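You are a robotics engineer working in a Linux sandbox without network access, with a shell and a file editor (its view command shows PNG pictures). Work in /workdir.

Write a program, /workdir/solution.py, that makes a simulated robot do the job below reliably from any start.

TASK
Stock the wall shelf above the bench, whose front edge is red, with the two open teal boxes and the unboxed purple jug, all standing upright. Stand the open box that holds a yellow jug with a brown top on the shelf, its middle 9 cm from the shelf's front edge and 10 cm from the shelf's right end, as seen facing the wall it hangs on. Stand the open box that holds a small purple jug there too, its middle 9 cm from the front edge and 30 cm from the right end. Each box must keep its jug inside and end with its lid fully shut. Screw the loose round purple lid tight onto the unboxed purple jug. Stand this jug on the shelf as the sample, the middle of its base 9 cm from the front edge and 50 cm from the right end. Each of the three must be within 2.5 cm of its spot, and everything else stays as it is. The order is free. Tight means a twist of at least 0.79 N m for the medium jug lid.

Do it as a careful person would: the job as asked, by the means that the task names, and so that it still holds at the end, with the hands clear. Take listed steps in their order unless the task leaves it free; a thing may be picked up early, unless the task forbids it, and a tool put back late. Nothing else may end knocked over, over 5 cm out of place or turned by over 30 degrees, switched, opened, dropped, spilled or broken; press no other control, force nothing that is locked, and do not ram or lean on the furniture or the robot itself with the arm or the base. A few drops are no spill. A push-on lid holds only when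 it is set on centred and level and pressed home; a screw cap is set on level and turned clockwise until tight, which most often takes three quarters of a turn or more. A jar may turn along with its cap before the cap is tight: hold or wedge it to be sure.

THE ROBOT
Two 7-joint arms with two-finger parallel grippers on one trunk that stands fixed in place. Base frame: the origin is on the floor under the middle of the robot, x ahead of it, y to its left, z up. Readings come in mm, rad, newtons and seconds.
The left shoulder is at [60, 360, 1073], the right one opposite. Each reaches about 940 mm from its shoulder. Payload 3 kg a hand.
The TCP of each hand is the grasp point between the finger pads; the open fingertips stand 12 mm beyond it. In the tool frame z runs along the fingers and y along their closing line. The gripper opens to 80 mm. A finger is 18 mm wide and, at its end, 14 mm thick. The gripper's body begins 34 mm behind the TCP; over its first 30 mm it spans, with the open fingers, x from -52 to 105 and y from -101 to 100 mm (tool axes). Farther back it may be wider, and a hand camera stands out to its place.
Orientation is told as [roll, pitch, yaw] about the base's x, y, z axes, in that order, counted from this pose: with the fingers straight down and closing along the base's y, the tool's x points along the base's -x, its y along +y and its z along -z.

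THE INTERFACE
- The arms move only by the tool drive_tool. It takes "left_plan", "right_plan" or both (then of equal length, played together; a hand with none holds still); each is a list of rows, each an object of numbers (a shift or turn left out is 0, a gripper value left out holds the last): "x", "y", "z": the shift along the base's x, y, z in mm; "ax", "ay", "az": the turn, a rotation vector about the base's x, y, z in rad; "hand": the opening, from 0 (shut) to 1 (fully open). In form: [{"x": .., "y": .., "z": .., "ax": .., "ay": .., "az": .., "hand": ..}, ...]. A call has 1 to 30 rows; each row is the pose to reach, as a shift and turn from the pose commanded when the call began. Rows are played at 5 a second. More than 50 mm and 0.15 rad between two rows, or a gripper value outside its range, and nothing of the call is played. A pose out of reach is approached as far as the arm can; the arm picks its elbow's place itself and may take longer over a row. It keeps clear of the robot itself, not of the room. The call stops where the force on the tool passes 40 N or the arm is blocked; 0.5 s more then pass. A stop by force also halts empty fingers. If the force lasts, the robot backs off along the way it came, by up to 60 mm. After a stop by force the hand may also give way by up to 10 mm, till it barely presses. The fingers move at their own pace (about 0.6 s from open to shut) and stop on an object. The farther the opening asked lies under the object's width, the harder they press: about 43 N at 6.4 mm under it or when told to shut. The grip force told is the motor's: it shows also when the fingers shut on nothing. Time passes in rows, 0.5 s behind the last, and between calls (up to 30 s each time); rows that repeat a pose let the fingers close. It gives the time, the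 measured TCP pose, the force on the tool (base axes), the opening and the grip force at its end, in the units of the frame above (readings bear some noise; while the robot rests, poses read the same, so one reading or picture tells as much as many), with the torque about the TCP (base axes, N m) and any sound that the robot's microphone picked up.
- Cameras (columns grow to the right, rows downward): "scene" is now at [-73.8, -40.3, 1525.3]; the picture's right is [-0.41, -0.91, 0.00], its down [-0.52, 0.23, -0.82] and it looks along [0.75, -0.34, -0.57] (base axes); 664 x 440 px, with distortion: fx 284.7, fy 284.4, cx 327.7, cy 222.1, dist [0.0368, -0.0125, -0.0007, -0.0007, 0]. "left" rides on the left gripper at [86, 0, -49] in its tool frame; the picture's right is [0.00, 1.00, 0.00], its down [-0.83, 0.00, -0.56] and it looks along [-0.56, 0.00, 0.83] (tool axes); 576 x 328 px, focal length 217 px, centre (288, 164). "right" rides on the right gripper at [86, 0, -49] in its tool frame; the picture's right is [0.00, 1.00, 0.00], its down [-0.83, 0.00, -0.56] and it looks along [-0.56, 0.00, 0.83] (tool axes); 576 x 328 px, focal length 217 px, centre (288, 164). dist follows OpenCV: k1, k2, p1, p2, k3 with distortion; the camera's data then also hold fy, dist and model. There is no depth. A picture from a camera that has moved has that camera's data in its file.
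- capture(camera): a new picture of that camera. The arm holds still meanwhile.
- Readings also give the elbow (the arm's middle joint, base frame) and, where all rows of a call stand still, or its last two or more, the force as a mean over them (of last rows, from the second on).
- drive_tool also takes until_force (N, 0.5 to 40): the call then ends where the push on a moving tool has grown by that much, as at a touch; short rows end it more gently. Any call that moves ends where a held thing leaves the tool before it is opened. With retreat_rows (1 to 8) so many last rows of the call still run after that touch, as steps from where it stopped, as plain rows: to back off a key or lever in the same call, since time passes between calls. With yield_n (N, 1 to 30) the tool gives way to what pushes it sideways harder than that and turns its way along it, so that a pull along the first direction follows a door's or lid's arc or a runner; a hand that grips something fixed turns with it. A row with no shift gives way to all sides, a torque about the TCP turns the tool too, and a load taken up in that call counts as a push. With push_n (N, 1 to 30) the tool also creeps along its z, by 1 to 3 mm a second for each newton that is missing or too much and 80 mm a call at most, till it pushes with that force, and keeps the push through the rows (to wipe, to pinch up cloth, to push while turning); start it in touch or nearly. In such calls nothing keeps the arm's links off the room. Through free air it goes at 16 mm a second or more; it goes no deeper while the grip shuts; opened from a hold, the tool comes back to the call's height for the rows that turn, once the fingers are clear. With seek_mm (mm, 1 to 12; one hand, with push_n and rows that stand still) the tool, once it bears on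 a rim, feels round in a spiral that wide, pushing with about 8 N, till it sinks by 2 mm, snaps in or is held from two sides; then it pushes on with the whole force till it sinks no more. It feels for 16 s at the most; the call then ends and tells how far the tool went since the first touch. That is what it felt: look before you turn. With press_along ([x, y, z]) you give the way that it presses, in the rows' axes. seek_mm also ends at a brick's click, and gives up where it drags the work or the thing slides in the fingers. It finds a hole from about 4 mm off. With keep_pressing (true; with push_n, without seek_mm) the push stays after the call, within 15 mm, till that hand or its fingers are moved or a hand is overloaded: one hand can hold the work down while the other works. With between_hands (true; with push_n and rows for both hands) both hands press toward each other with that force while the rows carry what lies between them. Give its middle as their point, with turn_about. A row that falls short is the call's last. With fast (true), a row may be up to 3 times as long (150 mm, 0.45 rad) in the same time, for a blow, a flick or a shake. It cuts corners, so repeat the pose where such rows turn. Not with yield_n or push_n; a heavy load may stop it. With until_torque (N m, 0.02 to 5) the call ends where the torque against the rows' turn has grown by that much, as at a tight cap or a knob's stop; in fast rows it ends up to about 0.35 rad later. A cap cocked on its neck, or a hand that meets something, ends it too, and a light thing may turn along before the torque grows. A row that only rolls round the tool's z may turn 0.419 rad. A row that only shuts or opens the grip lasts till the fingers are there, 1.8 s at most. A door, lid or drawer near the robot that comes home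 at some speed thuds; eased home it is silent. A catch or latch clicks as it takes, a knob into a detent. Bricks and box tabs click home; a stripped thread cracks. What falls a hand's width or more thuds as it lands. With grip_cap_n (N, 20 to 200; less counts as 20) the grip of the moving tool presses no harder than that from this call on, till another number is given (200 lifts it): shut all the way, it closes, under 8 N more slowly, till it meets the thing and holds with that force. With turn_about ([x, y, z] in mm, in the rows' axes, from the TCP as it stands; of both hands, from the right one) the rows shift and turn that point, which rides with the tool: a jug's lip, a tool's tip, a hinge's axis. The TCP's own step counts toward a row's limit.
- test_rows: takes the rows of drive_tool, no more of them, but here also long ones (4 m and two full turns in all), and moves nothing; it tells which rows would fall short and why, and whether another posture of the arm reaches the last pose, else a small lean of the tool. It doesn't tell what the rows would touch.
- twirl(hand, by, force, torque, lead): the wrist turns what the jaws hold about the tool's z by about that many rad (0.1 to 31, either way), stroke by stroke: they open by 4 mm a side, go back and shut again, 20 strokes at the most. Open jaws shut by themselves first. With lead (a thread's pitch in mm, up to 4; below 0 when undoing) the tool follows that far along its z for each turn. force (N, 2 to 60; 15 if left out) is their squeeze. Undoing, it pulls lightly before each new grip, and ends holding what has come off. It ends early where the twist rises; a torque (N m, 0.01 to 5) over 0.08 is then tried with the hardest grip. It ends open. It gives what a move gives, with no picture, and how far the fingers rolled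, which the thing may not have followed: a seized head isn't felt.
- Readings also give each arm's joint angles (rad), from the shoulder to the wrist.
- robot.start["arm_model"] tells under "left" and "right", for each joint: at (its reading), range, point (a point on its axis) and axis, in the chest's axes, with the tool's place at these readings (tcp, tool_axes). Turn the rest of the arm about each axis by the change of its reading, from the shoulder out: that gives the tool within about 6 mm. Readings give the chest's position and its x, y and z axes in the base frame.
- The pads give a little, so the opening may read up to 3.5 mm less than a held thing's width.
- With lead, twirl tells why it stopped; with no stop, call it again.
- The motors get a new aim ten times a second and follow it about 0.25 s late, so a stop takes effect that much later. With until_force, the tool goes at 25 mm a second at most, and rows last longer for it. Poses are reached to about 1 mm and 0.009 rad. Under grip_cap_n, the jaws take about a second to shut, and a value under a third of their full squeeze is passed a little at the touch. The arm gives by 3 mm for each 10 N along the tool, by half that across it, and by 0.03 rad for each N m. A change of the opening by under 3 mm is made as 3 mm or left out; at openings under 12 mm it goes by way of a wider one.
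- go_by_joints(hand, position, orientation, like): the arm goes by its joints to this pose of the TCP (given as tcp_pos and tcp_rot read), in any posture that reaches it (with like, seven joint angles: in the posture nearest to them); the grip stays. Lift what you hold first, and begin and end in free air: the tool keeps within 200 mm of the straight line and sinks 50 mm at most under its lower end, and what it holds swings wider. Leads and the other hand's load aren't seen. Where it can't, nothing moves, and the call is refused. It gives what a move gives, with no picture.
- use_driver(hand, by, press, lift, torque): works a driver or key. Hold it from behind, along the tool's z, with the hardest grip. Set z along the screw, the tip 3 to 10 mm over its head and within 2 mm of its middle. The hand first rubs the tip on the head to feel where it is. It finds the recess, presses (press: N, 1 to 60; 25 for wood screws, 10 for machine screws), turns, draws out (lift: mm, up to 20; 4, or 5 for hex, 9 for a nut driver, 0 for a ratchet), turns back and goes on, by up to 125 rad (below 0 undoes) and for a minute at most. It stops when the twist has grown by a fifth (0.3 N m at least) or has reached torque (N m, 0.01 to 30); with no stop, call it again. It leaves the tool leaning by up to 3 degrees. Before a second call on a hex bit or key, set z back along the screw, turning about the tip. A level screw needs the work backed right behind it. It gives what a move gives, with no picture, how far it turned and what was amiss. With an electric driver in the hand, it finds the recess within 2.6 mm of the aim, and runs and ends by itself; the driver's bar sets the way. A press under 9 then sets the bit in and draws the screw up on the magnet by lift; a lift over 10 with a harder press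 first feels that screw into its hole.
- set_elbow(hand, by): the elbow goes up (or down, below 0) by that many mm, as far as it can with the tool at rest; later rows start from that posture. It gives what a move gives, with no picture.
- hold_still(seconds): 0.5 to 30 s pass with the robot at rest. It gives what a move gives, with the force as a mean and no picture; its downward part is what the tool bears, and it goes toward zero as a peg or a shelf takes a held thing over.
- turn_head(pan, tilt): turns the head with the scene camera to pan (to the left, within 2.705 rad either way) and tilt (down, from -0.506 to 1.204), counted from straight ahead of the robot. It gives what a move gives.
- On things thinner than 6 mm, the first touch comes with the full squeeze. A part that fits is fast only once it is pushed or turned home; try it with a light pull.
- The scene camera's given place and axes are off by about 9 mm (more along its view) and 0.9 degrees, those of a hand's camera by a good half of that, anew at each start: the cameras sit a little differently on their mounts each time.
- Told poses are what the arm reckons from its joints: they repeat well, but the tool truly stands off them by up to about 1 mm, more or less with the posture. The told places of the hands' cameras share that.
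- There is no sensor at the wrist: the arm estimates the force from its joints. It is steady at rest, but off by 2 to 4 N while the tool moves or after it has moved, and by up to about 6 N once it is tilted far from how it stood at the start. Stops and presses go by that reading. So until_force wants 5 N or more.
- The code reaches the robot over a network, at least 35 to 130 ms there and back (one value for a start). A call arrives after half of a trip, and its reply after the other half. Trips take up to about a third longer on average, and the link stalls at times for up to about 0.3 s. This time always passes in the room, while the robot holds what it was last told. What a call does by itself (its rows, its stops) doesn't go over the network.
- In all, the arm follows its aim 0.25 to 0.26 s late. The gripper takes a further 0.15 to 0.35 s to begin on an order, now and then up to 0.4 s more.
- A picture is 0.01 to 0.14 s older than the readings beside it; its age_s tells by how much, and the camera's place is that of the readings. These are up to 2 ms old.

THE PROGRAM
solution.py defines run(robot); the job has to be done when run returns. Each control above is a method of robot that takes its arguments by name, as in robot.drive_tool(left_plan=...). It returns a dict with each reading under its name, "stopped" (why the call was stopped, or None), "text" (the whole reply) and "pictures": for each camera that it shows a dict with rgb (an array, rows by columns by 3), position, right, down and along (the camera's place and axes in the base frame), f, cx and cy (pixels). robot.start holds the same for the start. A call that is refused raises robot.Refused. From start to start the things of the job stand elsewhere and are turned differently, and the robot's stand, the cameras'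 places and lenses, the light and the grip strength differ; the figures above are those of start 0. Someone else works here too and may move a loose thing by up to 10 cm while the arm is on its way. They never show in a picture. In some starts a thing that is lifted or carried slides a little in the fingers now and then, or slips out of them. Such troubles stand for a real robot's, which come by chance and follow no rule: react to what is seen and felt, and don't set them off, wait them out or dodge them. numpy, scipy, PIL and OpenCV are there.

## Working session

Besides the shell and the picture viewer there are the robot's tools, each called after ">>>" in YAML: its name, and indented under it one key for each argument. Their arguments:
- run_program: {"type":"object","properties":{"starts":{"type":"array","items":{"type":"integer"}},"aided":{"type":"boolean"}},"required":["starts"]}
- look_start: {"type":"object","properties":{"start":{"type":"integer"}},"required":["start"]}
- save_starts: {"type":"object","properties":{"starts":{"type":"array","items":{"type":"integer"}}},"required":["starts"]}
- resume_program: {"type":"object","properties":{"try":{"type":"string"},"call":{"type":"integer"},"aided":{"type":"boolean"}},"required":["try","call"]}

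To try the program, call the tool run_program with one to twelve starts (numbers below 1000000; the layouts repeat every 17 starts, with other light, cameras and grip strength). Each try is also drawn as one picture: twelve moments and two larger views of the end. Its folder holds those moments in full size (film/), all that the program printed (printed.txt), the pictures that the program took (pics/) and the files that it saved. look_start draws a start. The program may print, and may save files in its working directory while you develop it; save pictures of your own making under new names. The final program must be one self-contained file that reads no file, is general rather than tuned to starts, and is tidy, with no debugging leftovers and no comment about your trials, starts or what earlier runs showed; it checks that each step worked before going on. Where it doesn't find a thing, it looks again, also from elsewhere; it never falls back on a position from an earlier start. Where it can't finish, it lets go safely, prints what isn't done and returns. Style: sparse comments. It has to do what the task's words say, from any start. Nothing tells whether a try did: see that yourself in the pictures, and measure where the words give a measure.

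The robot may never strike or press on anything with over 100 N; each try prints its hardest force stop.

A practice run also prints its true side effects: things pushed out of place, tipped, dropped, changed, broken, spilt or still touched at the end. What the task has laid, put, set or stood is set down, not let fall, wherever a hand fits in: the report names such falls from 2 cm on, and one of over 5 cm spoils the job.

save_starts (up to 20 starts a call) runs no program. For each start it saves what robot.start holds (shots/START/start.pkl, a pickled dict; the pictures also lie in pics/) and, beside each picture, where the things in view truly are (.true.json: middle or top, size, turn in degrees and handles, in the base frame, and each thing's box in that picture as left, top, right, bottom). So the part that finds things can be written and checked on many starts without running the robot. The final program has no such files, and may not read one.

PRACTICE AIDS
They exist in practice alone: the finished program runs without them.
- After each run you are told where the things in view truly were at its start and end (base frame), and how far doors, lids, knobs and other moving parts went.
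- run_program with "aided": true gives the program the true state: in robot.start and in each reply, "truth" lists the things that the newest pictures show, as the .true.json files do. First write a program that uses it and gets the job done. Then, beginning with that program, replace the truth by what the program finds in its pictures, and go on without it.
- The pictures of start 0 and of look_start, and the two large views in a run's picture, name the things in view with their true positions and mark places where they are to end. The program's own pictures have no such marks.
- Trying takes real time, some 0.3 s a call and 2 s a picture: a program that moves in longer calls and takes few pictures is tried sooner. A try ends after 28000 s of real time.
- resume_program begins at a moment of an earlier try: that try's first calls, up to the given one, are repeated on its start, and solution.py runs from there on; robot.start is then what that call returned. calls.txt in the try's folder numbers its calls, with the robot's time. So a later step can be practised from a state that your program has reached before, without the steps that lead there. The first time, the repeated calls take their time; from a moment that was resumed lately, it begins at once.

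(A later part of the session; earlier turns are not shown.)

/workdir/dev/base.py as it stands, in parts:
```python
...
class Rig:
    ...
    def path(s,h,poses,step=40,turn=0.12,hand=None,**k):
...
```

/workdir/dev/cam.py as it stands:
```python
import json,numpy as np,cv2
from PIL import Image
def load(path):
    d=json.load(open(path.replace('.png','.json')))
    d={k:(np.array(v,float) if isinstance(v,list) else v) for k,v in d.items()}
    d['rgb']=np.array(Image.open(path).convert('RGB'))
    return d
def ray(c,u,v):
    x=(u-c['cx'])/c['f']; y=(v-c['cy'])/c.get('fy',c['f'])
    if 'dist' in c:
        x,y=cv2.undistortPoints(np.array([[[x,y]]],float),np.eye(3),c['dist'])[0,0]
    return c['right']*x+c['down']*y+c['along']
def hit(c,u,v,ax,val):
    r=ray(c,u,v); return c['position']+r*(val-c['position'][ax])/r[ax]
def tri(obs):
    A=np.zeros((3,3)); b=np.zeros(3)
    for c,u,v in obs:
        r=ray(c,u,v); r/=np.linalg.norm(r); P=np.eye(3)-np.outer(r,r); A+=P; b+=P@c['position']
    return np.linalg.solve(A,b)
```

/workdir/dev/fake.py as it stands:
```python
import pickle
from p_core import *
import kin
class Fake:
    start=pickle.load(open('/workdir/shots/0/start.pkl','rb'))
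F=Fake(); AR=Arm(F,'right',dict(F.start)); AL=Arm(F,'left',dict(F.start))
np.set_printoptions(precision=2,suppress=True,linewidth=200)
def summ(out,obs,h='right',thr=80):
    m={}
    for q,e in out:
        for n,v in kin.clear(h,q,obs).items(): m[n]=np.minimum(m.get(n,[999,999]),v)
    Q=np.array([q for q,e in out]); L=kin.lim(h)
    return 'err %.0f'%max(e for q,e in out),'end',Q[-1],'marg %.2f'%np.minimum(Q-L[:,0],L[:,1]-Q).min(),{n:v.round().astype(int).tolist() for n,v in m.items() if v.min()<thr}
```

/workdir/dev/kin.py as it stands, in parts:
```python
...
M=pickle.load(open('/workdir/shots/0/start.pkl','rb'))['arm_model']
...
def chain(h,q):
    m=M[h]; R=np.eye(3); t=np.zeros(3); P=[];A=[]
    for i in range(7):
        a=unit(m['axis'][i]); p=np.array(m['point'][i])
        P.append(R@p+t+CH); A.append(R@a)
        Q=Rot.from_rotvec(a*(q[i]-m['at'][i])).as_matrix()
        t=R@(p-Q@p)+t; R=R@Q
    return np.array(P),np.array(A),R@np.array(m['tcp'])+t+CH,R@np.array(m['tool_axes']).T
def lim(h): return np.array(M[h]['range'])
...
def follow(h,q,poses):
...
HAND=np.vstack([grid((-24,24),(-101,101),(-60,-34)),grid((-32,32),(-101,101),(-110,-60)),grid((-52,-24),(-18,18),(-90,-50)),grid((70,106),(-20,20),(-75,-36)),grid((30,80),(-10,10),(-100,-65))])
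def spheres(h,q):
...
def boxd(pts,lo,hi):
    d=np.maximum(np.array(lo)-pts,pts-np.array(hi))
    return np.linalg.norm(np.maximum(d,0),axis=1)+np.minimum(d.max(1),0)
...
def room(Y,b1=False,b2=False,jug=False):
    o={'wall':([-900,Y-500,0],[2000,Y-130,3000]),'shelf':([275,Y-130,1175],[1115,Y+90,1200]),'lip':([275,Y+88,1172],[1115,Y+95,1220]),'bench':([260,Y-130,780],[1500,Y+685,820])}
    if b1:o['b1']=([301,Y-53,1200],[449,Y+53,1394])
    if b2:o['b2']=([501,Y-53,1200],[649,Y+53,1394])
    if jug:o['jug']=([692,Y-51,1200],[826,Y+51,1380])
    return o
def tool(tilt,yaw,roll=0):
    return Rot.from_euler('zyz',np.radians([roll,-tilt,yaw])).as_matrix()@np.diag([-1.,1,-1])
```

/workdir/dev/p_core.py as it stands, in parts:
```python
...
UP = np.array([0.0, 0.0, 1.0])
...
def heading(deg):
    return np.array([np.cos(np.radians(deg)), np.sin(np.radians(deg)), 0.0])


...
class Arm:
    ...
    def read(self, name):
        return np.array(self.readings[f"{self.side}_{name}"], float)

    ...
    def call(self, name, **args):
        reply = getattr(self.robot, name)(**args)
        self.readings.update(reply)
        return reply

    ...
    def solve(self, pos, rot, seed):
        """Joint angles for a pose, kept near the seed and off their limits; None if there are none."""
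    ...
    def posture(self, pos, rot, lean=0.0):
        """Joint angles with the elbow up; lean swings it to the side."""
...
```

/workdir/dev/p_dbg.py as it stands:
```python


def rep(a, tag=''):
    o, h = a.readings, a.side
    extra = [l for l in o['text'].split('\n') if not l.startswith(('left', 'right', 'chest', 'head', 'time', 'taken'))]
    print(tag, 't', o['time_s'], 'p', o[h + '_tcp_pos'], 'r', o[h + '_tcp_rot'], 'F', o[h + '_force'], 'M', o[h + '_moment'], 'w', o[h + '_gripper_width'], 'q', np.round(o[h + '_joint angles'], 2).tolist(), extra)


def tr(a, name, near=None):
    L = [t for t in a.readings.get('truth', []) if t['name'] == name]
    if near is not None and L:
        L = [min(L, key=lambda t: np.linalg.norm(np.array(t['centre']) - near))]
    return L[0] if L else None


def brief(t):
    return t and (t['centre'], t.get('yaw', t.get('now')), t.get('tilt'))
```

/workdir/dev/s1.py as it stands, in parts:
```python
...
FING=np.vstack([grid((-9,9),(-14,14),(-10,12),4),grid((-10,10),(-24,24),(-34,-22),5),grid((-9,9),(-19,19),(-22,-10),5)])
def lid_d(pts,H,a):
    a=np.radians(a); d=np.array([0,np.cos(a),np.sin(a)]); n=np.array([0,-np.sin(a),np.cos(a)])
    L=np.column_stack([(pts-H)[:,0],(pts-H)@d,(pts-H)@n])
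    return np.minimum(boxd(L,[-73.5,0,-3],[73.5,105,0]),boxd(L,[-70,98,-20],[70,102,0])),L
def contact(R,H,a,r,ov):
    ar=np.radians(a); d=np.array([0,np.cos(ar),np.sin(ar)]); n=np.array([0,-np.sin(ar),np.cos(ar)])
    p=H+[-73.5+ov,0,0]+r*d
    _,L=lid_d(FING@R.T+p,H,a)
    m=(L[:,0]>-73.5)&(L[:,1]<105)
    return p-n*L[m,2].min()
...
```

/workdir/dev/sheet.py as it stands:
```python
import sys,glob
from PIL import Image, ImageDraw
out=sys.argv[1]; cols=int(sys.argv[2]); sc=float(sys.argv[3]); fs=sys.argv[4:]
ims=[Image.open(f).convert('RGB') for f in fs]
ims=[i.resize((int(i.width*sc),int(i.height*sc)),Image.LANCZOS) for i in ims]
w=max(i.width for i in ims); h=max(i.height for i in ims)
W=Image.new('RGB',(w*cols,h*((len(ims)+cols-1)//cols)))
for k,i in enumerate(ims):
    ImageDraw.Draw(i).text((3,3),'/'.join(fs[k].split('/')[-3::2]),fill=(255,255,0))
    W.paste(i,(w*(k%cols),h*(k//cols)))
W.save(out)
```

View /tmp/a.png

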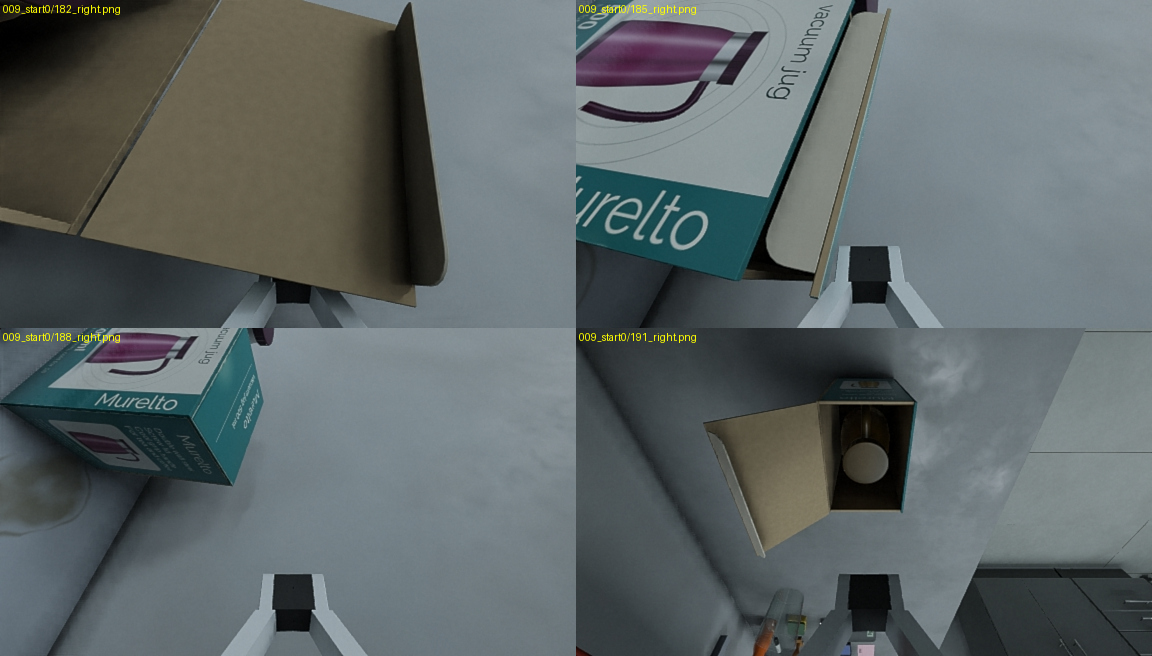

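```bash
cd /workdir/dev; python3 - <<'E'
from fake import *
print(kin.lim('right')); print(np.array(kin.M['right']['point'])); print(np.array(kin.M['right']['axis']).round(2)); print(kin.M['right']['at'])
E
cat ../runs/009_start0/printed.txt | head -3 | cut -c1-900; tail -5 ../runs/009_start0/calls.txt
```

```text
[[-2.86  2.86]
 [-1.73  1.73]
 [-2.86  2.86]
 [ 0.1   3.04]
 [-2.86  2.86]
 [-0.58  3.12]
 [-3.65  2.08]]
[[  60.  -360.     0. ]
 [  60.  -360.     0. ]
 [-119.6 -374.2  259.6]
 [ -52.4 -365.   306.6]
 [ 172.8 -329.6  626.5]
 [ 172.8 -329.6  626.5]
 [ 259.8 -317.3  519.4]]
[[ 0.    0.    1.  ]
 [-0.08  1.    0.  ]
 [-0.57 -0.04  0.82]
 [-0.12  0.99 -0.03]
 [ 0.73  0.1   0.67]
 [-0.14  0.99 -0.  ]
 [-0.   -0.   -1.  ]]
[0.07889, -0.6065, 0.0473, 1.43606, 0.0356, 2.31239, 0.14067]
['stopped', 'text', 'time_s', 'left_tcp_pos', 'left_tcp_rot', 'left_force', 'left_moment', 'left_gripper_width', 'left_finger_force', 'left_joint angles', 'left_elbow', 'right_tcp_pos', 'right_tcp_rot', 'right_force', 'right_moment', 'right_gripper_width', 'right_finger_force', 'right_joint angles', 'right_elbow', "right joints allow a turn about the tool's z of", 'chest position', 'chest axes', 'head pan, tilt', 'truth', 'pictures', 'arm_model']
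side t 248.2 p [390.9, -477.2, 1492.7] r [1.365, -0.005, -2.056] F [-0.3, 0.4, 3.9] M [-0.03, 0.14, -0.06] w 0.0 q [-0.64, -1.07, 0.19, 2.44, 0.24, 0.4, 1.5] []
BOX [ 574.  -535.  1392.5] 0.0 103.5
174 286.0 s drive_tool
175 287.4 s drive_tool
176 289.0 s drive_tool
177 290.7 s drive_tool
178 294.2 s drive_tool
```

```bash
cd /workdir/dev; cat > s3.py <<'E'
from fake import *
from kin import follow,room,chain
def closing(H,G,lid=102):
    def at(a,r,n,ov):
        a=np.radians(a); return H+heading(0)*(ov-73.5)+heading(90)*(r*np.cos(a)-n*np.sin(a))+UP*(r*np.sin(a)+n*np.cos(a))
    p=at(lid,68,26,0)
    return [(p-heading(0)*40+heading(90)*10,G),(p-heading(0)*25,G),(p,G)]+[(at(a,70,18,min(8,(lid-a)/8)),G) for a in np.linspace(lid-8,0,6)]
if __name__=='__main__':
  for Y in (-535,-585,-635,-685):
    X=375; H=np.array([X,Y-52.5,1393]); G=tool(78,-28,-90); S=np.array([X+8,Y+51,1373.])
    obs=room(Y,b2=True,jug=True); obs['head']=([-160,-110,1400],[-20,110,1620])
    if Y==-535:
        out=follow('right',[0.33,-0.61,-0.5,1.75,-0.28,1.84,-0.2],[(S+UP*45,tool(5,0)),(S+[-60,70,70],tool(5,0)),(H+[-183,200,130],G),(H+[-183,110,100],G)])
        print('failed path',summ(out,obs))
    P=closing(H,G)
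    for lean in (-1.2,-.9,-.6,-.3,0,.3,.6,.9,1.2):
        for q1 in (-1.0,0,):
            q=AR.solve(P[0][0],G,np.array([q1+lean,-1.2,-lean,2.2,0,.8,1.2]))
            if q is None: continue
            out=follow('right',q,P)
            print(Y,lean,q,chain('right',q)[0][3].round(),*summ(out,obs))
E
python3 s3.py 2>&1 | cut -c1-220
```

```text
failed path ('err 0', 'end', array([-0.55, -1.54, -0.09,  2.5 ,  0.06,  0.83,  1.44]), 'marg 0.16', {'wall': [104, 51], 'head': [29, 220]})
-535 -1.2 [-1.83 -1.19  0.19  2.43  1.43  1.31  0.4 ] [ 143. -109. 1265.] err 0 end [-1.74 -1.57  0.27  2.62  1.46  1.28  0.61] marg 0.16 {'wall': [50, 13]}
-535 -1.2 [-1.21 -1.13  0.04  2.47  1.07  0.83  0.55] [ -25. -124. 1282.] err 0 end [-1.19 -1.42  0.25  2.66  1.13  0.78  0.74] marg 0.31 {'wall': [50, 13], 'head': [-40, 399]}
-535 -0.9 [-1.5  -1.15  0.12  2.44  1.26  1.04  0.46] [  51. -106. 1278.] err 0 end [-1.44 -1.49  0.28  2.63  1.3   1.    0.66] marg 0.24 {'wall': [50, 13], 'head': [27, 399]}
-535 -0.9 [-0.91 -1.14 -0.07  2.5   0.78  0.63  0.72] [-100. -163. 1279.] err 0 end [-0.92 -1.37  0.19  2.69  0.85  0.57  0.92] marg 0.35 {'wall': [50, 13], 'head': [-13, 399]}
-535 -0.6 [-1.07 -1.13 -0.01  2.48  0.95  0.73  0.62] [ -61. -140. 1281.] err 0 end [-1.06 -1.4   0.23  2.67  1.01  0.67  0.81] marg 0.33 {'wall': [50, 13], 'head': [-30, 399]}
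-535 -0.6 [-0.72 -1.17 -0.16  2.53  0.52  0.52  0.91] [-144. -199. 1271.] err 0 end [-0.74 -1.35  0.12  2.72  0.59  0.46  1.1 ] marg 0.31 {'wall': [50, 13], 'head': [16, 399]}
-535 -0.3 [-0.77 -1.16 -0.13  2.52  0.6   0.55  0.85] [-132. -188. 1274.] err 0 end [-0.79 -1.36  0.14  2.71  0.67  0.48  1.04] marg 0.32 {'wall': [50, 13], 'head': [6, 399]}
-535 -0.3 [-0.59 -1.2  -0.23  2.55  0.28  0.48  1.07] [-171. -229. 1263.] err 0 end [-0.63 -1.35  0.05  2.74  0.34  0.41  1.27] marg 0.30 {'wall': [50, 13], 'head': [45, 399]}
-535 0 [-0.61 -1.19 -0.21  2.54  0.33  0.48  1.04] [-167. -223. 1264.] err 0 end [-0.65 -1.35  0.06  2.74  0.39  0.41  1.24] marg 0.30 {'wall': [50, 13], 'head': [39, 399]}
-535 0 [-0.48 -1.23 -0.29  2.55  0.06  0.46  1.23] [-191. -256. 1254.] err 0 end [-0.53 -1.35 -0.02  2.75  0.11  0.38  1.44] marg 0.29 {'wall': [50, 13], 'head': [77, 399]}
-535 0.3 [-0.49 -1.22 -0.28  2.55  0.09  0.46  1.21] [-189. -252. 1255.] err 0 end [-0.54 -1.35 -0.01  2.75  0.15  0.39  1.41] marg 0.29 {'wall': [50, 13], 'head': [73, 399]}
-535 0.3 [-0.38 -1.26 -0.35  2.55 -0.16  0.46  1.39] [-208. -284. 1244.] err 0 end [-0.44 -1.36 -0.09  2.75 -0.12  0.38  1.6 ] marg 0.29 {'wall': [50, 13]}
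-535 0.6 [-0.39 -1.25 -0.34  2.55 -0.12  0.46  1.36] [-205. -279. 1246.] err 0 end [-0.46 -1.35 -0.08  2.75 -0.08  0.38  1.57] marg 0.29 {'wall': [50, 13]}
-535 0.6 [-0.27 -1.3  -0.4   2.54 -0.37  0.49  1.54] [-222. -315. 1232.] err 0 end [-0.35 -1.36 -0.16  2.74 -0.35  0.41  1.76] marg 0.30 {'wall': [50, 13]}
-535 0.9 [-0.3  -1.28 -0.39  2.55 -0.31  0.48  1.5 ] [-218. -306. 1236.] err 0 end [-0.38 -1.36 -0.14  2.75 -0.28  0.4   1.72] marg 0.29 {'wall': [50, 13]}
-535 0.9 [-0.16 -1.34 -0.45  2.52 -0.58  0.54  1.69] [-233. -350. 1217.] err 0 end [-0.24 -1.38 -0.22  2.72 -0.58  0.45  1.93] marg 0.15 {'wall': [50, 13]}
-535 1.2 [-0.21 -1.32 -0.43  2.53 -0.49  0.51  1.62] [-228. -333. 1224.] err 0 end [-0.29 -1.37 -0.19  2.73 -0.47  0.43  1.85] marg 0.23 {'wall': [50, 13]}
-535 1.2 [-0.04 -1.39 -0.47  2.5  -0.77  0.62  1.82] [-239. -387. 1201.] err 0 end [-0.14 -1.4  -0.27  2.7  -0.75  0.52  2.05] marg 0.03 {'wall': [50, 13]}
-585 -1.2 [-2.01 -1.08  0.27  2.36  1.54  1.39  0.31] [ 181. -151. 1293.] err 0 end [-1.89 -1.45  0.31  2.58  1.57  1.35  0.49] marg 0.27 {'wall': [50, 13]}
-585 -1.2 [-1.43 -0.99  0.08  2.38  1.24  0.95  0.38] [  35. -142. 1315.] err 0 end [-1.38 -1.31  0.25  2.6   1.3   0.88  0.55] marg 0.42 {'wall': [50, 13], 'head': [-1, 440]}
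-585 -0.9 [-1.69 -1.02  0.18  2.37  1.39  1.15  0.34] [ 101. -137. 1309.] err 0 end [-1.61 -1.37  0.29  2.59  1.43  1.09  0.5 ] marg 0.36 {'wall': [50, 13], 'head': [46, 440]}
-585 -0.9 [-1.   -1.   -0.09  2.42  0.94  0.67  0.54] [ -66. -179. 1313.] err 0 end [-0.99 -1.24  0.15  2.64  1.    0.57  0.71] marg 0.40 {'wall': [50, 13], 'head': [-24, 440]}
-585 -0.6 [-1.21 -0.98  0.    2.39  1.11  0.81  0.45] [ -16. -156. 1316.] err 0 end [-1.19 -1.27  0.21  2.61  1.17  0.72  0.61] marg 0.42 {'wall': [50, 13], 'head': [-37, 440]}
-585 -0.6 [-0.71 -1.04 -0.22  2.45  0.6   0.51  0.76] [-129. -222. 1301.] err 0 end [-0.74 -1.23  0.04  2.68  0.66  0.41  0.94] marg 0.36 {'wall': [50, 13], 'head': [17, 440]}
-585 -0.3 [-0.77 -1.03 -0.19  2.44  0.69  0.54  0.7 ] [-115. -211. 1305.] err 0 end [-0.8  -1.23  0.07  2.67  0.75  0.44  0.87] marg 0.37 {'wall': [50, 13], 'head': [5, 440]}
-585 -0.3 [-0.55 -1.09 -0.31  2.48  0.33  0.45  0.95] [-161. -254. 1289.] err 0 end [-0.61 -1.24 -0.05  2.7   0.38  0.35  1.13] marg 0.33 {'wall': [50, 13], 'head': [52, 440]}
-585 0 [-0.57 -1.08 -0.3   2.47  0.37  0.45  0.92] [-157. -250. 1291.] err 0 end [-0.63 -1.24 -0.04  2.7   0.42  0.35  1.1 ] marg 0.34 {'wall': [50, 13], 'head': [47, 440]}
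-585 0 [-0.44 -1.13 -0.38  2.49  0.1   0.42  1.12] [-182. -281. 1278.] err 0 end [-0.52 -1.25 -0.13  2.71  0.14  0.32  1.31] marg 0.32 {'wall': [50, 13]}
-585 0.3 [-0.45 -1.12 -0.38  2.49  0.12  0.42  1.1 ] [-180. -278. 1279.] err 0 end [-0.53 -1.25 -0.12  2.71  0.16  0.32  1.29] marg 0.32 {'wall': [50, 13]}
-585 0.3 [-0.34 -1.17 -0.44  2.49 -0.12  0.42  1.28] [-198. -306. 1266.] err 0 end [-0.44 -1.26 -0.2   2.72 -0.1   0.32  1.47] marg 0.32 {'wall': [50, 13]}
-585 0.6 [-0.35 -1.16 -0.44  2.49 -0.09  0.42  1.26] [-196. -303. 1267.] err 0 end [-0.45 -1.26 -0.19  2.72 -0.07  0.32  1.45] marg 0.32 {'wall': [50, 13]}
-585 0.6 [-0.24 -1.21 -0.5   2.48 -0.34  0.45  1.43] [-212. -333. 1252.] err 0 end [-0.35 -1.28 -0.27  2.71 -0.33  0.34  1.64] marg 0.33 {'wall': [50, 13]}
-585 0.9 [-0.26 -1.2  -0.49  2.48 -0.29  0.44  1.4 ] [-209. -327. 1255.] err 0 end [-0.37 -1.27 -0.25  2.71 -0.28  0.33  1.6 ] marg 0.33 {'wall': [50, 13]}
-585 0.9 [-0.14 -1.26 -0.54  2.46 -0.54  0.49  1.58] [-223. -363. 1236.] err 0 end [-0.26 -1.3  -0.33  2.69 -0.55  0.38  1.8 ] marg 0.28 {'wall': [50, 13]}
-585 1.2 [-0.18 -1.24 -0.53  2.47 -0.46  0.47  1.52] [-219. -351. 1243.] err 0 end [-0.3  -1.29 -0.31  2.7  -0.47  0.36  1.74] marg 0.34 {'wall': [50, 13]}
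-585 1.2 [-0.03 -1.32 -0.57  2.44 -0.73  0.56  1.7 ] [-230. -395. 1219.] err 0 end [-0.15 -1.33 -0.39  2.67 -0.76  0.44  1.95] marg 0.13 {'wall': [50, 13]}
-635 -1.2 [-2.13 -0.96  0.35  2.28  1.62  1.42  0.25] [ 198. -194. 1318.] err 0 end [-2.   -1.33  0.36  2.53  1.65  1.38  0.39] marg 0.40 {'wall': [50, 13]}
-635 -1.2 [-1.63 -0.85  0.16  2.28  1.38  1.07  0.27] [  85. -176. 1342.] err 0 end [-1.56 -1.19  0.28  2.53  1.43  0.99  0.4 ] marg 0.50 {'wall': [50, 13], 'head': [37, 479]}
-635 -0.9 [-1.83 -0.89  0.25  2.28  1.47  1.21  0.26] [ 130. -178. 1335.] err 0 end [-1.74 -1.24  0.32  2.53  1.52  1.15  0.38] marg 0.49 {'wall': [50, 13], 'head': [65, 479]}
-635 -0.9 [-1.15 -0.84 -0.06  2.31  1.11  0.77  0.37] [ -18. -197. 1345.] err 0 end [-1.13 -1.11  0.14  2.56  1.17  0.65  0.5 ] marg 0.48 {'wall': [50, 13], 'head': [-36, 479]}
-635 -0.6 [-1.39 -0.84  0.05  2.29  1.25  0.91  0.31] [  32. -183. 1346.] err 0 end [-1.34 -1.14  0.22  2.54  1.32  0.81  0.43] marg 0.50 {'wall': [50, 13], 'head': [-2, 479]}
-635 -0.6 [-0.72 -0.91 -0.28  2.36  0.72  0.52  0.61] [-107. -246. 1330.] err 0 end [-0.75 -1.1  -0.03  2.61  0.77  0.39  0.75] marg 0.43 {'wall': [50, 13], 'head': [26, 479]}
-635 -0.3 [-0.82 -0.88 -0.23  2.34  0.84  0.58  0.53] [ -85. -231. 1336.] err 0 end [-0.84 -1.1   0.02  2.59  0.89  0.44  0.67] marg 0.44 {'wall': [50, 13], 'head': [6, 479]}
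-635 -0.3 [-0.5  -0.98 -0.4   2.39  0.39  0.43  0.83] [-148. -282. 1313.] err 0 end [-0.58 -1.12 -0.15  2.64  0.43  0.3   0.99] marg 0.39 {'wall': [50, 13], 'head': [67, 479]}
-635 0 [-0.53 -0.97 -0.39  2.39  0.44  0.44  0.8 ] [-143. -278. 1315.] err 0 end [-0.6  -1.12 -0.13  2.64  0.48  0.31  0.96] marg 0.40 {'wall': [50, 13], 'head': [64, 479]}
-635 0 [-0.38 -1.03 -0.48  2.4   0.14  0.4   1.01] [-171. -309. 1298.] err 0 end [-0.48 -1.14 -0.23  2.66  0.17  0.27  1.18] marg 0.38 {'wall': [50, 13]}
-635 0.3 [-0.39 -1.03 -0.48  2.4   0.16  0.4   0.99] [-169. -307. 1300.] err 0 end [-0.49 -1.14 -0.23  2.66  0.19  0.28  1.16] marg 0.38 {'wall': [50, 13]}
-635 0.3 [-0.28 -1.08 -0.54  2.4  -0.08  0.4   1.17] [-187. -333. 1285.] err 0 end [-0.41 -1.17 -0.31  2.66 -0.07  0.27  1.35] marg 0.38 {'wall': [50, 13]}
-635 0.6 [-0.29 -1.07 -0.54  2.4  -0.06  0.4   1.15] [-186. -330. 1286.] err 0 end [-0.41 -1.16 -0.3   2.66 -0.04  0.27  1.33] marg 0.38 {'wall': [50, 13]}
-635 0.6 [-0.19 -1.13 -0.6   2.39 -0.29  0.42  1.32] [-200. -357. 1270.] err 0 end [-0.33 -1.19 -0.38  2.65 -0.3   0.28  1.52] marg 0.38 {'wall': [50, 13]}
-635 0.9 [-0.21 -1.12 -0.59  2.4  -0.25  0.41  1.29] [-198. -352. 1273.] err 0 end [-0.35 -1.18 -0.36  2.66 -0.25  0.28  1.49] marg 0.38 {'wall': [50, 13]}
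-635 0.9 [-0.1  -1.18 -0.64  2.38 -0.49  0.45  1.46] [-211. -382. 1254.] err 0 end [-0.25 -1.22 -0.44  2.64 -0.52  0.32  1.68] marg 0.40 {'wall': [50, 13]}
-635 1.2 [-0.13 -1.16 -0.62  2.39 -0.42  0.44  1.41] [-208. -373. 1260.] err 0 end [-0.28 -1.21 -0.42  2.64 -0.44  0.3   1.62] marg 0.39 {'wall': [50, 13]}
-635 1.2 [-0.01 -1.24 -0.67  2.36 -0.67  0.51  1.58] [-219. -408. 1236.] err 0 end [-0.16 -1.25 -0.49  2.62 -0.71  0.37  1.81] marg 0.26 {'wall': [50, 13]}
-685 -1.2 [-2.22 -0.83  0.44  2.18  1.66  1.41  0.2 ] [ 200. -235. 1341.] err 0 end [-2.07 -1.19  0.42  2.46  1.7   1.38  0.3 ] marg 0.54 {'wall': [50, 13]}
-685 -1.2 [-1.79 -0.72  0.25  2.18  1.46  1.13  0.21] [ 112. -219. 1363.] err 0 end [-1.69 -1.05  0.32  2.46  1.52  1.06  0.29] marg 0.58 {'wall': [50, 13], 'head': [54, 521]}
-685 -0.9 [-1.94 -0.75  0.32  2.18  1.52  1.22  0.2 ] [ 142. -222. 1357.] err 0 end [-1.83 -1.09  0.36  2.46  1.58  1.17  0.29] marg 0.58 {'wall': [50, 13]}
-685 -0.9 [-1.35 -0.69  0.02  2.2   1.26  0.89  0.26] [  32. -226. 1370.] err 0 end [-1.31 -0.97  0.17  2.47  1.33  0.76  0.33] marg 0.57 {'wall': [50, 13], 'head': [-8, 521]}
-685 -0.6 [-1.54 -0.69  0.12  2.19  1.35  0.99  0.23] [  66. -221. 1368.] err 0 end [-1.48 -1.    0.24  2.46  1.42  0.89  0.3 ] marg 0.58 {'wall': [50, 13], 'head': [28, 521]}
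-685 -0.6 [-0.78 -0.75 -0.31  2.24  0.89  0.59  0.44] [ -70. -266. 1358.] err 0 end [-0.8  -0.96 -0.08  2.52  0.93  0.42  0.54] marg 0.52 {'wall': [50, 13], 'head': [37, 521]}
-685 -0.3 [-0.97 -0.71 -0.2   2.22  1.04  0.69  0.35] [ -35. -248. 1365.] err 0 end [-0.97 -0.95  0.01  2.49  1.09  0.52  0.44] marg 0.54 {'wall': [50, 13], 'head': [12, 521]}
-685 -0.3 [-0.45 -0.86 -0.5   2.28  0.47  0.44  0.71] [-131. -312. 1333.] err 0 end [-0.54 -1.01 -0.25  2.57  0.49  0.28  0.85] marg 0.47 {'wall': [50, 13], 'head': [73, 521]}
-685 0 [-0.49 -0.85 -0.47  2.28  0.54  0.46  0.66] [-124. -305. 1337.] err 0 end [-0.57 -1.   -0.22  2.56  0.57  0.29  0.8 ] marg 0.48 {'wall': [50, 13], 'head': [67, 521]}
-685 0 [-0.3  -0.94 -0.59  2.3   0.19  0.4   0.91] [-158. -340. 1315.] err 0 end [-0.43 -1.04 -0.35  2.59  0.2   0.24  1.06] marg 0.45 {'wall': [50, 13]}
-685 0.3 [-0.32 -0.93 -0.58  2.3   0.22  0.4   0.88] [-156. -337. 1317.] err 0 end [-0.44 -1.04 -0.34  2.58  0.23  0.24  1.04] marg 0.45 {'wall': [50, 13]}
-685 0.3 [-0.2  -1.   -0.65  2.3  -0.04  0.39  1.07] [-175. -363. 1300.] err 0 end [-0.35 -1.07 -0.42  2.59 -0.04  0.24  1.24] marg 0.45 {'wall': [50, 13]}
-685 0.6 [-0.22 -0.99 -0.64  2.3  -0.01  0.39  1.05] [-173. -360. 1302.] err 0 end [-0.36 -1.07 -0.41  2.59 -0.01  0.24  1.22] marg 0.45 {'wall': [50, 13]}
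-685 0.6 [-0.12 -1.05 -0.7   2.3  -0.25  0.4   1.22] [-188. -384. 1284.] err 0 end [-0.28 -1.1  -0.49  2.58 -0.27  0.25  1.4 ] marg 0.45 {'wall': [50, 13]}
-685 0.9 [-0.14 -1.04 -0.69  2.3  -0.21  0.4   1.19] [-185. -379. 1288.] err 0 end [-0.29 -1.09 -0.47  2.58 -0.22  0.24  1.37] marg 0.45 {'wall': [50, 13]}
-685 0.9 [-0.04 -1.11 -0.73  2.29 -0.44  0.43  1.35] [-198. -405. 1268.] err 0 end [-0.21 -1.13 -0.54  2.57 -0.47  0.27  1.55] marg 0.47 {'wall': [50, 13]}
-685 1.2 [-0.07 -1.09 -0.72  2.29 -0.37  0.42  1.3 ] [-195. -397. 1274.] err 0 end [-0.23 -1.12 -0.52  2.57 -0.4   0.26  1.5 ] marg 0.46 {'wall': [50, 13]}
-685 1.2 [ 0.03 -1.17 -0.76  2.27 -0.6   0.47  1.46] [-205. -426. 1252.] err 0 end [-0.14 -1.17 -0.59  2.55 -0.65  0.31  1.68] marg 0.40 {'wall': [50, 13]}
```

```bash
cd /workdir; cat > dev/e7.py <<'E'


def run(robot):
    rd=dict(robot.start); R=Arm(robot,'right',rd); L=Arm(robot,'left',rd)
    rep(R,'stop'); print(rd['right_elbow'], rd["right joints allow a turn about the tool's z of"])
    for pan,tilt in ((-1.3,0.3),(-2.0,0.5),(-2.6,0.5),(-1.57,1.1)):
        R.call('turn_head',pan=pan,tilt=tilt); R.call('capture',camera='scene'); print([(t['name'],t.get('centre',t.get('top'))) for t in rd['truth']])
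E
cat dev/p_core.py dev/p_dbg.py dev/e7.py > solution.py
```

```text
(no output)
```

>>> resume_program:
  try: "009_start0"
  call: 178
  aided: true

```text
start 0: the program ran to its end; ended at 301 s after 8 calls; force stops 0; side effects: none; picture: runs/010_start0/film.png
truly, at the start (base frame, mm): small jug box middle [680.0, -200.0, 916.0], turned 180.0 degrees; display shelf top [695.0, -555.0, 1200.0], turned 90.0 degrees; small jug box lid middle [680.0, -288.0, 1053.0], turned to 133.7 degrees (shut 0.0, open 170.0); small jug box middle [420.0, -200.0, 916.0], turned 180.0 degrees; small jug box lid middle [420.0, -288.0, 1053.0], turned to 133.7 degrees (shut 0.0, open 170.0); medium vacuum jug middle [612.0, -34.0, 907.0], turned -180.0 degrees
truly, at the end (base frame, mm): small jug box middle [573.0, -534.0, 1296.0], turned 180.0 degrees; small jug box lid middle [573.0, -533.0, 1391.0], turned to -0.0 degrees (shut 0.0, open 170.0); small jug box middle [375.0, -534.0, 1296.0], turned -180.0 degrees; small jug box lid middle [375.0, -597.0, 1446.0], turned to 103.1 degrees (shut 0.0, open 170.0); medium vacuum jug middle [789.0, -529.0, 1287.0], turned 25.0 degrees; small jug lid middle [390.0, -534.0, 1348.0], turned -180.0 degrees
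truly, parts that move: small jug box lid turns from 0 (shut) to 170 (open) degrees: 133.7 at the start, 133.7 to 133.7 on the way, 133.7 at the end; small jug box lid turns from 0 (shut) to 170 (open) degrees: 133.7 at the start, 133.3 to 133.7 on the way, 133.3 at the end; small jug box lid turns from 0 (shut) to 170 (open) degrees: 103.5 at the start, 12.6 to 103.5 on the way, 12.6 at the end; small jug box lid turns from 0 (shut) to 170 (open) degrees: -0 at the start, -0 to -0 on the way, -0 at the end; small jug box lid turns from 0 (shut) to 170 (open) degrees: 133.2 at the start, 133.2 to 133.2 on the way, 133.2 at the end; small jug box lid turns from 0 (shut) to 170 (open) degrees: 133 at the start, 133 to 133 on the way, 133 at the end; small jug box lid turns from 0 (shut) to 170 (open) degrees: 132.8 at the start, 132.8 to 132.8 on the way, 132.8 at the end; small jug box lid turns from 0 (shut) to 170 (open) degrees: 103.5 at the start, 103.5 to 103.5 on the way, 103.5 at the end
stop t 294.2 p [234.5, -394.9, 1497.5] r [1.016, -0.349, -1.477] F [2.8, 0.1, 1.5] M [-0.18, 0.12, -0.07] w 0.0 q [-0.19, -1.36, -0.02, 2.26, 0.06, 1.2, 1.08] ['the right forearm leant on something, up to 18 N', 'stops so far: 1', 'stopped in row 15 (right hand): the arm was blocked; the commanded pose is now the measured one']
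[-226.8, -305.7, 1218.1] [1.745, -5.585]
[('small jug box', [573.0, -534.0, 1296.0]), ('small jug box lid', [573.0, -533.0, 1391.0]), ('small jug box', [375.0, -534.0, 1296.0]), ('medium vacuum jug', [789.0, -529.0, 1287.0]), ('small jug lid', [589.0, -535.0, 1348.0]), ('small vacuum jug', [573.0, -535.0, 1278.0])]
[('small jug box', [573.0, -534.0, 1296.0]), ('small jug box', [375.0, -534.0, 1296.0]), ('small jug lid', [589.0, -535.0, 1348.0]), ('small vacuum jug', [573.0, -535.0, 1278.0])]
[('small jug box', [573.0, -534.0, 1296.0]), ('small jug box', [375.0, -534.0, 1296.0]), ('small jug lid', [589.0, -535.0, 1348.0]), ('small vacuum jug', [573.0, -535.0, 1278.0])]
[('small jug box', [573.0, -534.0, 1296.0]), ('small jug box', [375.0, -534.0, 1296.0]), ('small jug lid', [589.0, -535.0, 1348.0]), ('small vacuum jug', [573.0, -535.0, 1278.0])]
```

```bash
cd /workdir; python3 dev/sheet.py /tmp/a.png 2 0.9 $(ls runs/010_start0/pics/*scene.png | tail -4)
```

```text
(no output)
```

View /tmp/a.png

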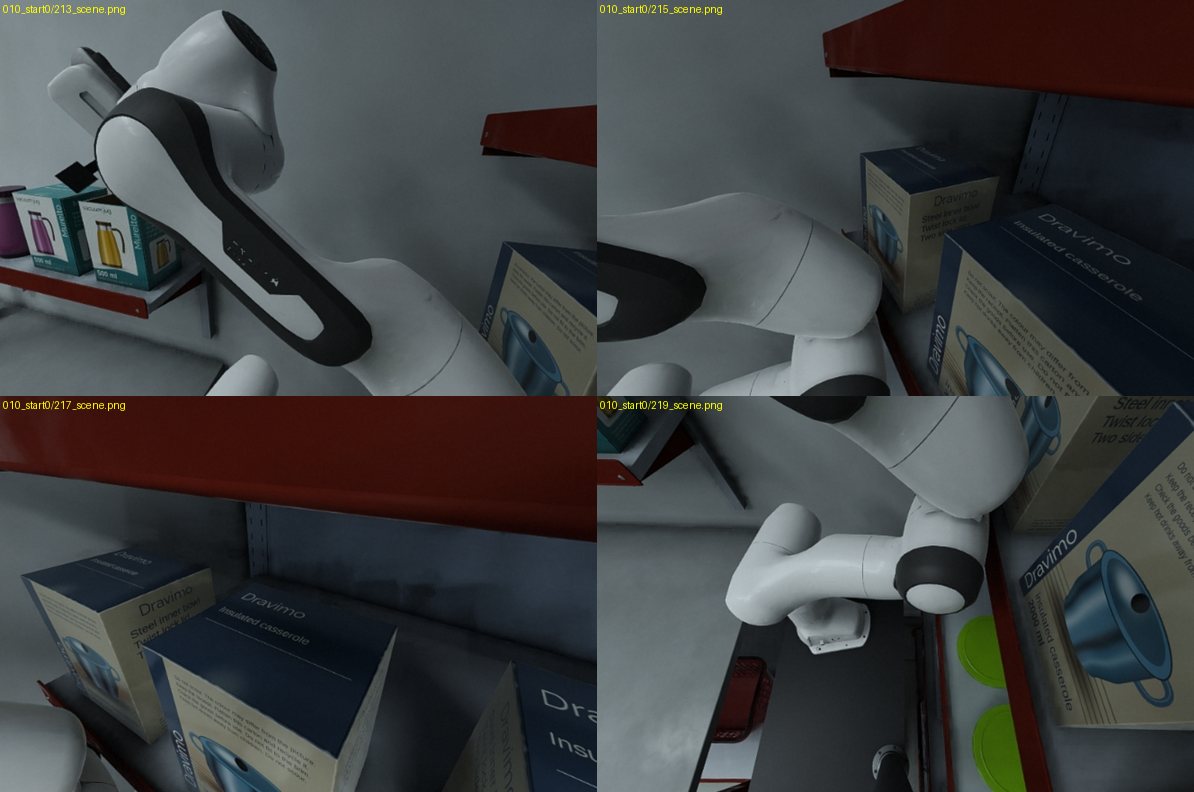

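```bash
cd /workdir/dev; python3 - <<'E'
from cam import *
P='/workdir/runs/010_start0/pics/'
a,b,c,d=[load(P+'%d_scene.png'%k) for k in (213,215,217,219)]
s=1/.9
print(a['position'],b['position'],c['position'],d['position'])
print('upper end top',tri([(a,485*s,115*s),(b,(823-597)*s,32*s)]))
print('upper end bot',tri([(a,482*s,148*s),(b,(826-597)*s,68*s)]))
print('lower end',tri([(b,(842-597)*s,233*s),(c,38*s,(683-396)*s)]))
print('box corner',tri([(b,(945-597)*s,238*s),(c,143*s,(646-396)*s)]))
print(hit(d,(1010-597)*s,(650-396)*s,2,1170),hit(d,(1030-597)*s,(780-396)*s,2,1170))
from fake import *
S,H=kin.spheres('right',[-0.19,-1.36,-0.02,2.26,0.06,1.2,1.08]); print((S[:,0]-S[:,3]).min(),S[np.argmin(S[:,0]-S[:,3])])
E
```

```text
[-135.6 -101.7 1556.6] [-206.6  -92.9 1535.9] [-251.6  -52.6 1535.9] [-163.9  -69.1 1482.9]
upper end top [-313.71961662 -606.35538503 1568.68017249]
upper end bot [-304.6601921  -567.73274982 1518.8885148 ]
lower end [-293.38612957 -519.09430845 1234.16446451]
box corner [-329.86895496 -244.71684806 1395.97053974]
[-309.06770825 -154.43056465 1170.        ] [-300.54098238  -24.47955027 1170.        ]
-339.2849076967451 [-277.28 -297.85 1284.34   62.  ]
```

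```bash
cd /workdir/dev; python3 - <<'E'
import re
s=open('kin.py').read()
s=s.replace("'bench':([260,Y-130,780],[1500,Y+685,820])}","'bench':([260,Y-130,780],[1500,Y+685,820]),'rack':([-700,-900,0],[-295,900,2000]),'head':([-280,-110,1430],[-60,110,1620]),'trunk':([-250,-330,0],[130,330,960])}")
open('kin.py','w').write(s)
E
cat > s4.py <<'E'
from s1 import *
import itertools,sys
def wrist_dist(p,R):
    j=p-R[:,2]*207-np.array([60,-360,1073]); a=j@R[:,2]; return np.hypot(a,np.sqrt(j@j-a*a)-88)
def ev(tilt,yaw,roll,r,ov,angs=(102,90,70,50,30,15,0),X=375):
    R=tool(tilt,yaw,roll); H=np.array([X,-685-52.5,1393]); ms=[]
    for a in angs:
        rr=r if a>60 else min(r,r-(60-a)/3)
        try: p=contact(R,H,a,rr,ov)
        except ValueError: return None
        _,L=lid_d(FING@R.T+p,H,a)
        depth=np.minimum(L[:,0]+73.5,105-L[:,1]).max()
        if a==angs[0]: p=p+[0,-8,0]
        h=HAND@R.T+p
        w=p-R[:,2]*np.array([[130],[240]])
        ms.append([lid_d(h,H,a)[0].min(),boxd(h,H+[-73.5,0,-193],H+[73.5,105,0]).min(),min(h[:,1].min(),(FING@R.T+p)[:,1].min(),w[:,1].min()-55)+815,depth,(705-wrist_dist(p,R))])
    return np.min(ms,0)
if __name__=='__main__':
  res=[]
  for tilt,yaw,roll,r,ov in itertools.product((15,25,35,45,55,65),(-10,-25,-40,-55,-70,-90),(30,15,0,-15,-30,-45,-60,-75,-90,-105,-120),(75,85,95),(8,18,40)):
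    if wrist_dist(np.array([310,-775,1480]),tool(tilt,yaw,roll))>705: continue
    m=ev(tilt,yaw,roll,r,ov,(102,))
    if m is None or m.min()<8: continue
    m=ev(tilt,yaw,roll,r,ov)
    if m is not None: res.append((m.min(),tilt,yaw,roll,r,ov,m.round()))
  res.sort(key=lambda t:-t[0])
  for t in res[:22]: print(*t[1:])
E
time python3 s4.py
```

```text
real	0m2.362s
user	0m2.485s
sys	0m0.046s
```

```bash
cd /workdir/dev; cat > /tmp/t.py <<'E'
import sys; sys.path.insert(0,'/workdir/dev')
from s4 import *
res=[]
for tilt,yaw,roll,r,ov in itertools.product((5,15,25,35,45,55,65,75,85),(0,-10,-20,-30,-40,-55,-70,-90),(30,15,0,-15,-30,-45,-60,-75,-90,-105,-120,90,105,75),(65,75,85,95),(8,18,40)):
    m=ev(tilt,yaw,roll,r,ov,(102,))
    if m is None or m.min()<0: continue
    m=ev(tilt,yaw,roll,r,ov)
    if m is not None: res.append((m.min(),tilt,yaw,roll,r,ov,m.round()))
res.sort(key=lambda t:-t[0])
seen=set()
for t in res:
    if t[1:3] in seen: continue
    seen.add(t[1:3]); print(*t[1:])
    if len(seen)>20: break
E
time python3 /tmp/t.py
```

```text
85 -30 -90 95 8 [ 12.  14.  13.  22. 249.]
75 -30 -90 95 8 [ 11.  18.  11.  20. 223.]
65 -30 -75 95 8 [ 10.  23.   9.  19. 191.]
85 -20 -90 65 8 [ 13.  17.   9.  23. 261.]
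75 -20 -90 65 8 [  9.  21.   7.  25. 234.]
45 -40 -60 95 8 [  6.  31.   8.  18. 130.]
25 -90 0 95 8 [ 7. 36.  6. 22. 48.]
55 -40 -75 95 8 [  6.  25.   9.  18. 166.]
85 -40 -90 95 8 [  6.   7.  15.  22. 258.]
75 -40 -75 95 8 [  5.  14.  11.  20. 231.]
35 -55 -45 95 8 [ 7. 34.  5. 19. 96.]
55 -30 -75 95 8 [ 10.  28.   5.  18. 157.]
65 -40 -75 95 8 [  3.  20.  13.  19. 200.]
45 -30 -75 95 8 [ 12.  33.   3.  18. 122.]
35 -70 -30 95 8 [ 2. 32.  7. 21. 94.]
25 -70 -30 95 8 [ 8. 37.  2. 21. 57.]
35 -40 -60 95 8 [11. 36.  2. 18. 92.]
45 -55 -60 95 8 [  2.  28.   4.  19. 134.]
65 -20 -90 65 8 [  4.  25.   2.  27. 203.]
55 -55 -45 95 8 [  1.  23.   4.  20. 171.]
35 -90 0 95 8 [ 0. 30. 13. 22. 83.]
real	0m7.394s
user	0m7.527s
sys	0m0.029s
```

```bash
cd /workdir/dev; cat > s5.py <<'E'
from fake import *
from kin import follow,room,chain
from s3 import closing
def lin(a,b,n=12): return [(a+(b-a)*s,0) for s in np.linspace(0,1,n)]
def dev(a,b):
    P=np.array([chain('right',q)[2] for q,_ in lin(a,b)]); d=P[-1]-P[0]; t=np.clip((P-P[0])@d/(d@d),0,1)
    return round(np.linalg.norm(P-P[0]-t[:,None]*d,axis=1).max()),round(P[:,2].min()-min(P[0,2],P[-1,2]))
def short(s): return s[0],s[3],s[4]
for X,bx,tilt in ((375,420,5),(575,680,11.5)):
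  for Y in (-535,-610,-685):
    by=Y+335; H=np.array([X,Y-52.5,1393]); G=tool(78,-28,-90); S=np.array([X+8,Y+51,1373.]); T=tool(tilt,0)
    obs=room(Y,jug=True,b2=X<400); 
    q=AR.posture(np.array([bx-30,by,1200.]),tool(0,0))
    out=follow('right',q,[([bx+8,by+51,1100],T),([bx+8,by+51,993],T),([bx+8,by+51,1300],T),([X+8,Y+310,1413],T),(S+UP*40,T),(S+UP*12,T),(S+[0,-58,12],T),(S,T),(S+UP*45,T),(S+[-20,120,60],T)])
    print(X,Y,'carry',*summ(out,obs,thr=60)); q=out[-1][0]
    obs=room(Y,jug=True,b2=True,b1=X<400); obs['lid']=([X-74,Y-80,1393],[X+74,Y-50,1500])
    for seed in ([-1.5,-1,.1,2.3,1.3,1,.4],[-1.1,-.8,-.1,2.3,1.0,.7,.5]):
        q2=AR.solve(H+[-140,170,110],G,np.array(seed))
        print('    ',q2,'jump',dev(q,q2),summ(lin(q,q2),obs,thr=60)[4],'close',*short(summ(follow('right',q2,closing(H,G)),room(Y),thr=60)))
E
python3 s5.py 2>&1 | cut -c1-260
```

```text
375 -535 carry err 0 end [ 0.38 -0.61 -0.19  1.68 -0.14  1.97  0.16] marg 0.41 {'wall': [75, 22], 'trunk': [48, 198]}
     [-1.61 -1.57  0.02  2.38  1.11  1.39  0.86] jump (26, 0) {'rack': [45, 379], 'head': [6, 288], 'trunk': [48, 458]} close err 0 marg 0.21 {'wall': [50, 13], 'trunk': [51, 396]}
     [-1.33 -1.56  0.07  2.4   0.93  1.18  0.97] jump (16, 0) {'rack': [33, 391], 'head': [12, 293], 'trunk': [48, 458]} close err 0 marg 0.22 {'wall': [50, 13], 'head': [14, 323], 'trunk': [48, 396]}
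375 -610 carry err 0 end [ 0.2  -0.59 -0.24  1.66 -0.14  1.97 -0.07] marg 0.31 {'wall': [75, 22], 'trunk': [48, 198]}
     [-1.6  -1.41  0.04  2.38  1.15  1.3   0.71] jump (17, 0) {'head': [2, 345], 'trunk': [48, 469]} close err 0 marg 0.38 {'wall': [50, 13], 'trunk': [51, 421]}
     [-1.26 -1.4   0.04  2.41  0.91  1.04  0.85] jump (12, 0) {'head': [18, 354], 'trunk': [48, 469]} close err 0 marg 0.39 {'wall': [50, 13], 'head': [-8, 384], 'trunk': [48, 421]}
375 -685 carry err 0 end [ 0.01 -0.52 -0.28  1.6  -0.13  1.95 -0.29] marg 0.25 {'wall': [75, 22], 'trunk': [48, 198]}
     [-1.58 -1.22  0.05  2.34  1.19  1.21  0.58] jump (21, 0) {'head': [-11, 408], 'trunk': [48, 490]} close err 0 marg 0.58 {'wall': [50, 13], 'trunk': [51, 457]}
     [-1.19 -1.22 -0.01  2.38  0.91  0.93  0.73] jump (18, 0) {'head': [6, 418], 'trunk': [48, 490]} close err 0 marg 0.55 {'wall': [50, 13], 'head': [-7, 449], 'trunk': [48, 457]}
575 -535 carry err 0 end [ 0.17 -0.1  -0.16  1.27 -0.02  1.76  0.  ] marg 1.05 {'wall': [75, 22], 'trunk': [48, 447]}
     [-1.69 -1.49  0.46  2.23  1.41  1.13  0.99] jump (95, 0) {'head': [-15, 388], 'trunk': [48, 502]} close err 0 marg 0.29 {'wall': [50, 13], 'trunk': [48, 477]}
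     [-1.22 -1.25  0.52  2.27  1.01  0.71  1.14] jump (63, 0) {'head': [-9, 431], 'trunk': [48, 502]} close err 0 marg 0.55 {'wall': [50, 13], 'head': [41, 474], 'trunk': [48, 477]}
575 -610 carry err 0 end [ 0.04 -0.07 -0.19  1.25  0.02  1.77 -0.15] marg 0.97 {'wall': [75, 22], 'trunk': [48, 447]}
     [-1.56 -1.25  0.51  2.23  1.35  0.92  0.86] jump (80, 0) {'head': [-4, 460], 'trunk': [48, 515]} close err 0 marg 0.54 {'wall': [50, 13], 'trunk': [49, 500]}
     [-1.07 -1.03  0.44  2.28  0.88  0.52  1.08] jump (54, 0) {'head': [-13, 493], 'trunk': [48, 515]} close err 0 marg 0.67 {'wall': [50, 13], 'head': [3, 518], 'trunk': [48, 500]}
575 -685 carry err 0 end [-0.09 -0.   -0.24  1.16  0.06  1.79 -0.3 ] marg 0.71 {'wall': [75, 22], 'trunk': [48, 447]}
     [-1.41 -0.99  0.48  2.2   1.26  0.71  0.75] jump (72, 0) {'head': [27, 538], 'trunk': [48, 532]} close err 0 marg 0.82 {'wall': [50, 13], 'trunk': [49, 531]}
     [-0.98 -0.85  0.32  2.25  0.84  0.43  0.97] jump (49, 0) {'head': [11, 542], 'trunk': [48, 532]} close err 0 marg 0.64 {'wall': [50, 13], 'head': [37, 568], 'trunk': [48, 531]}
```

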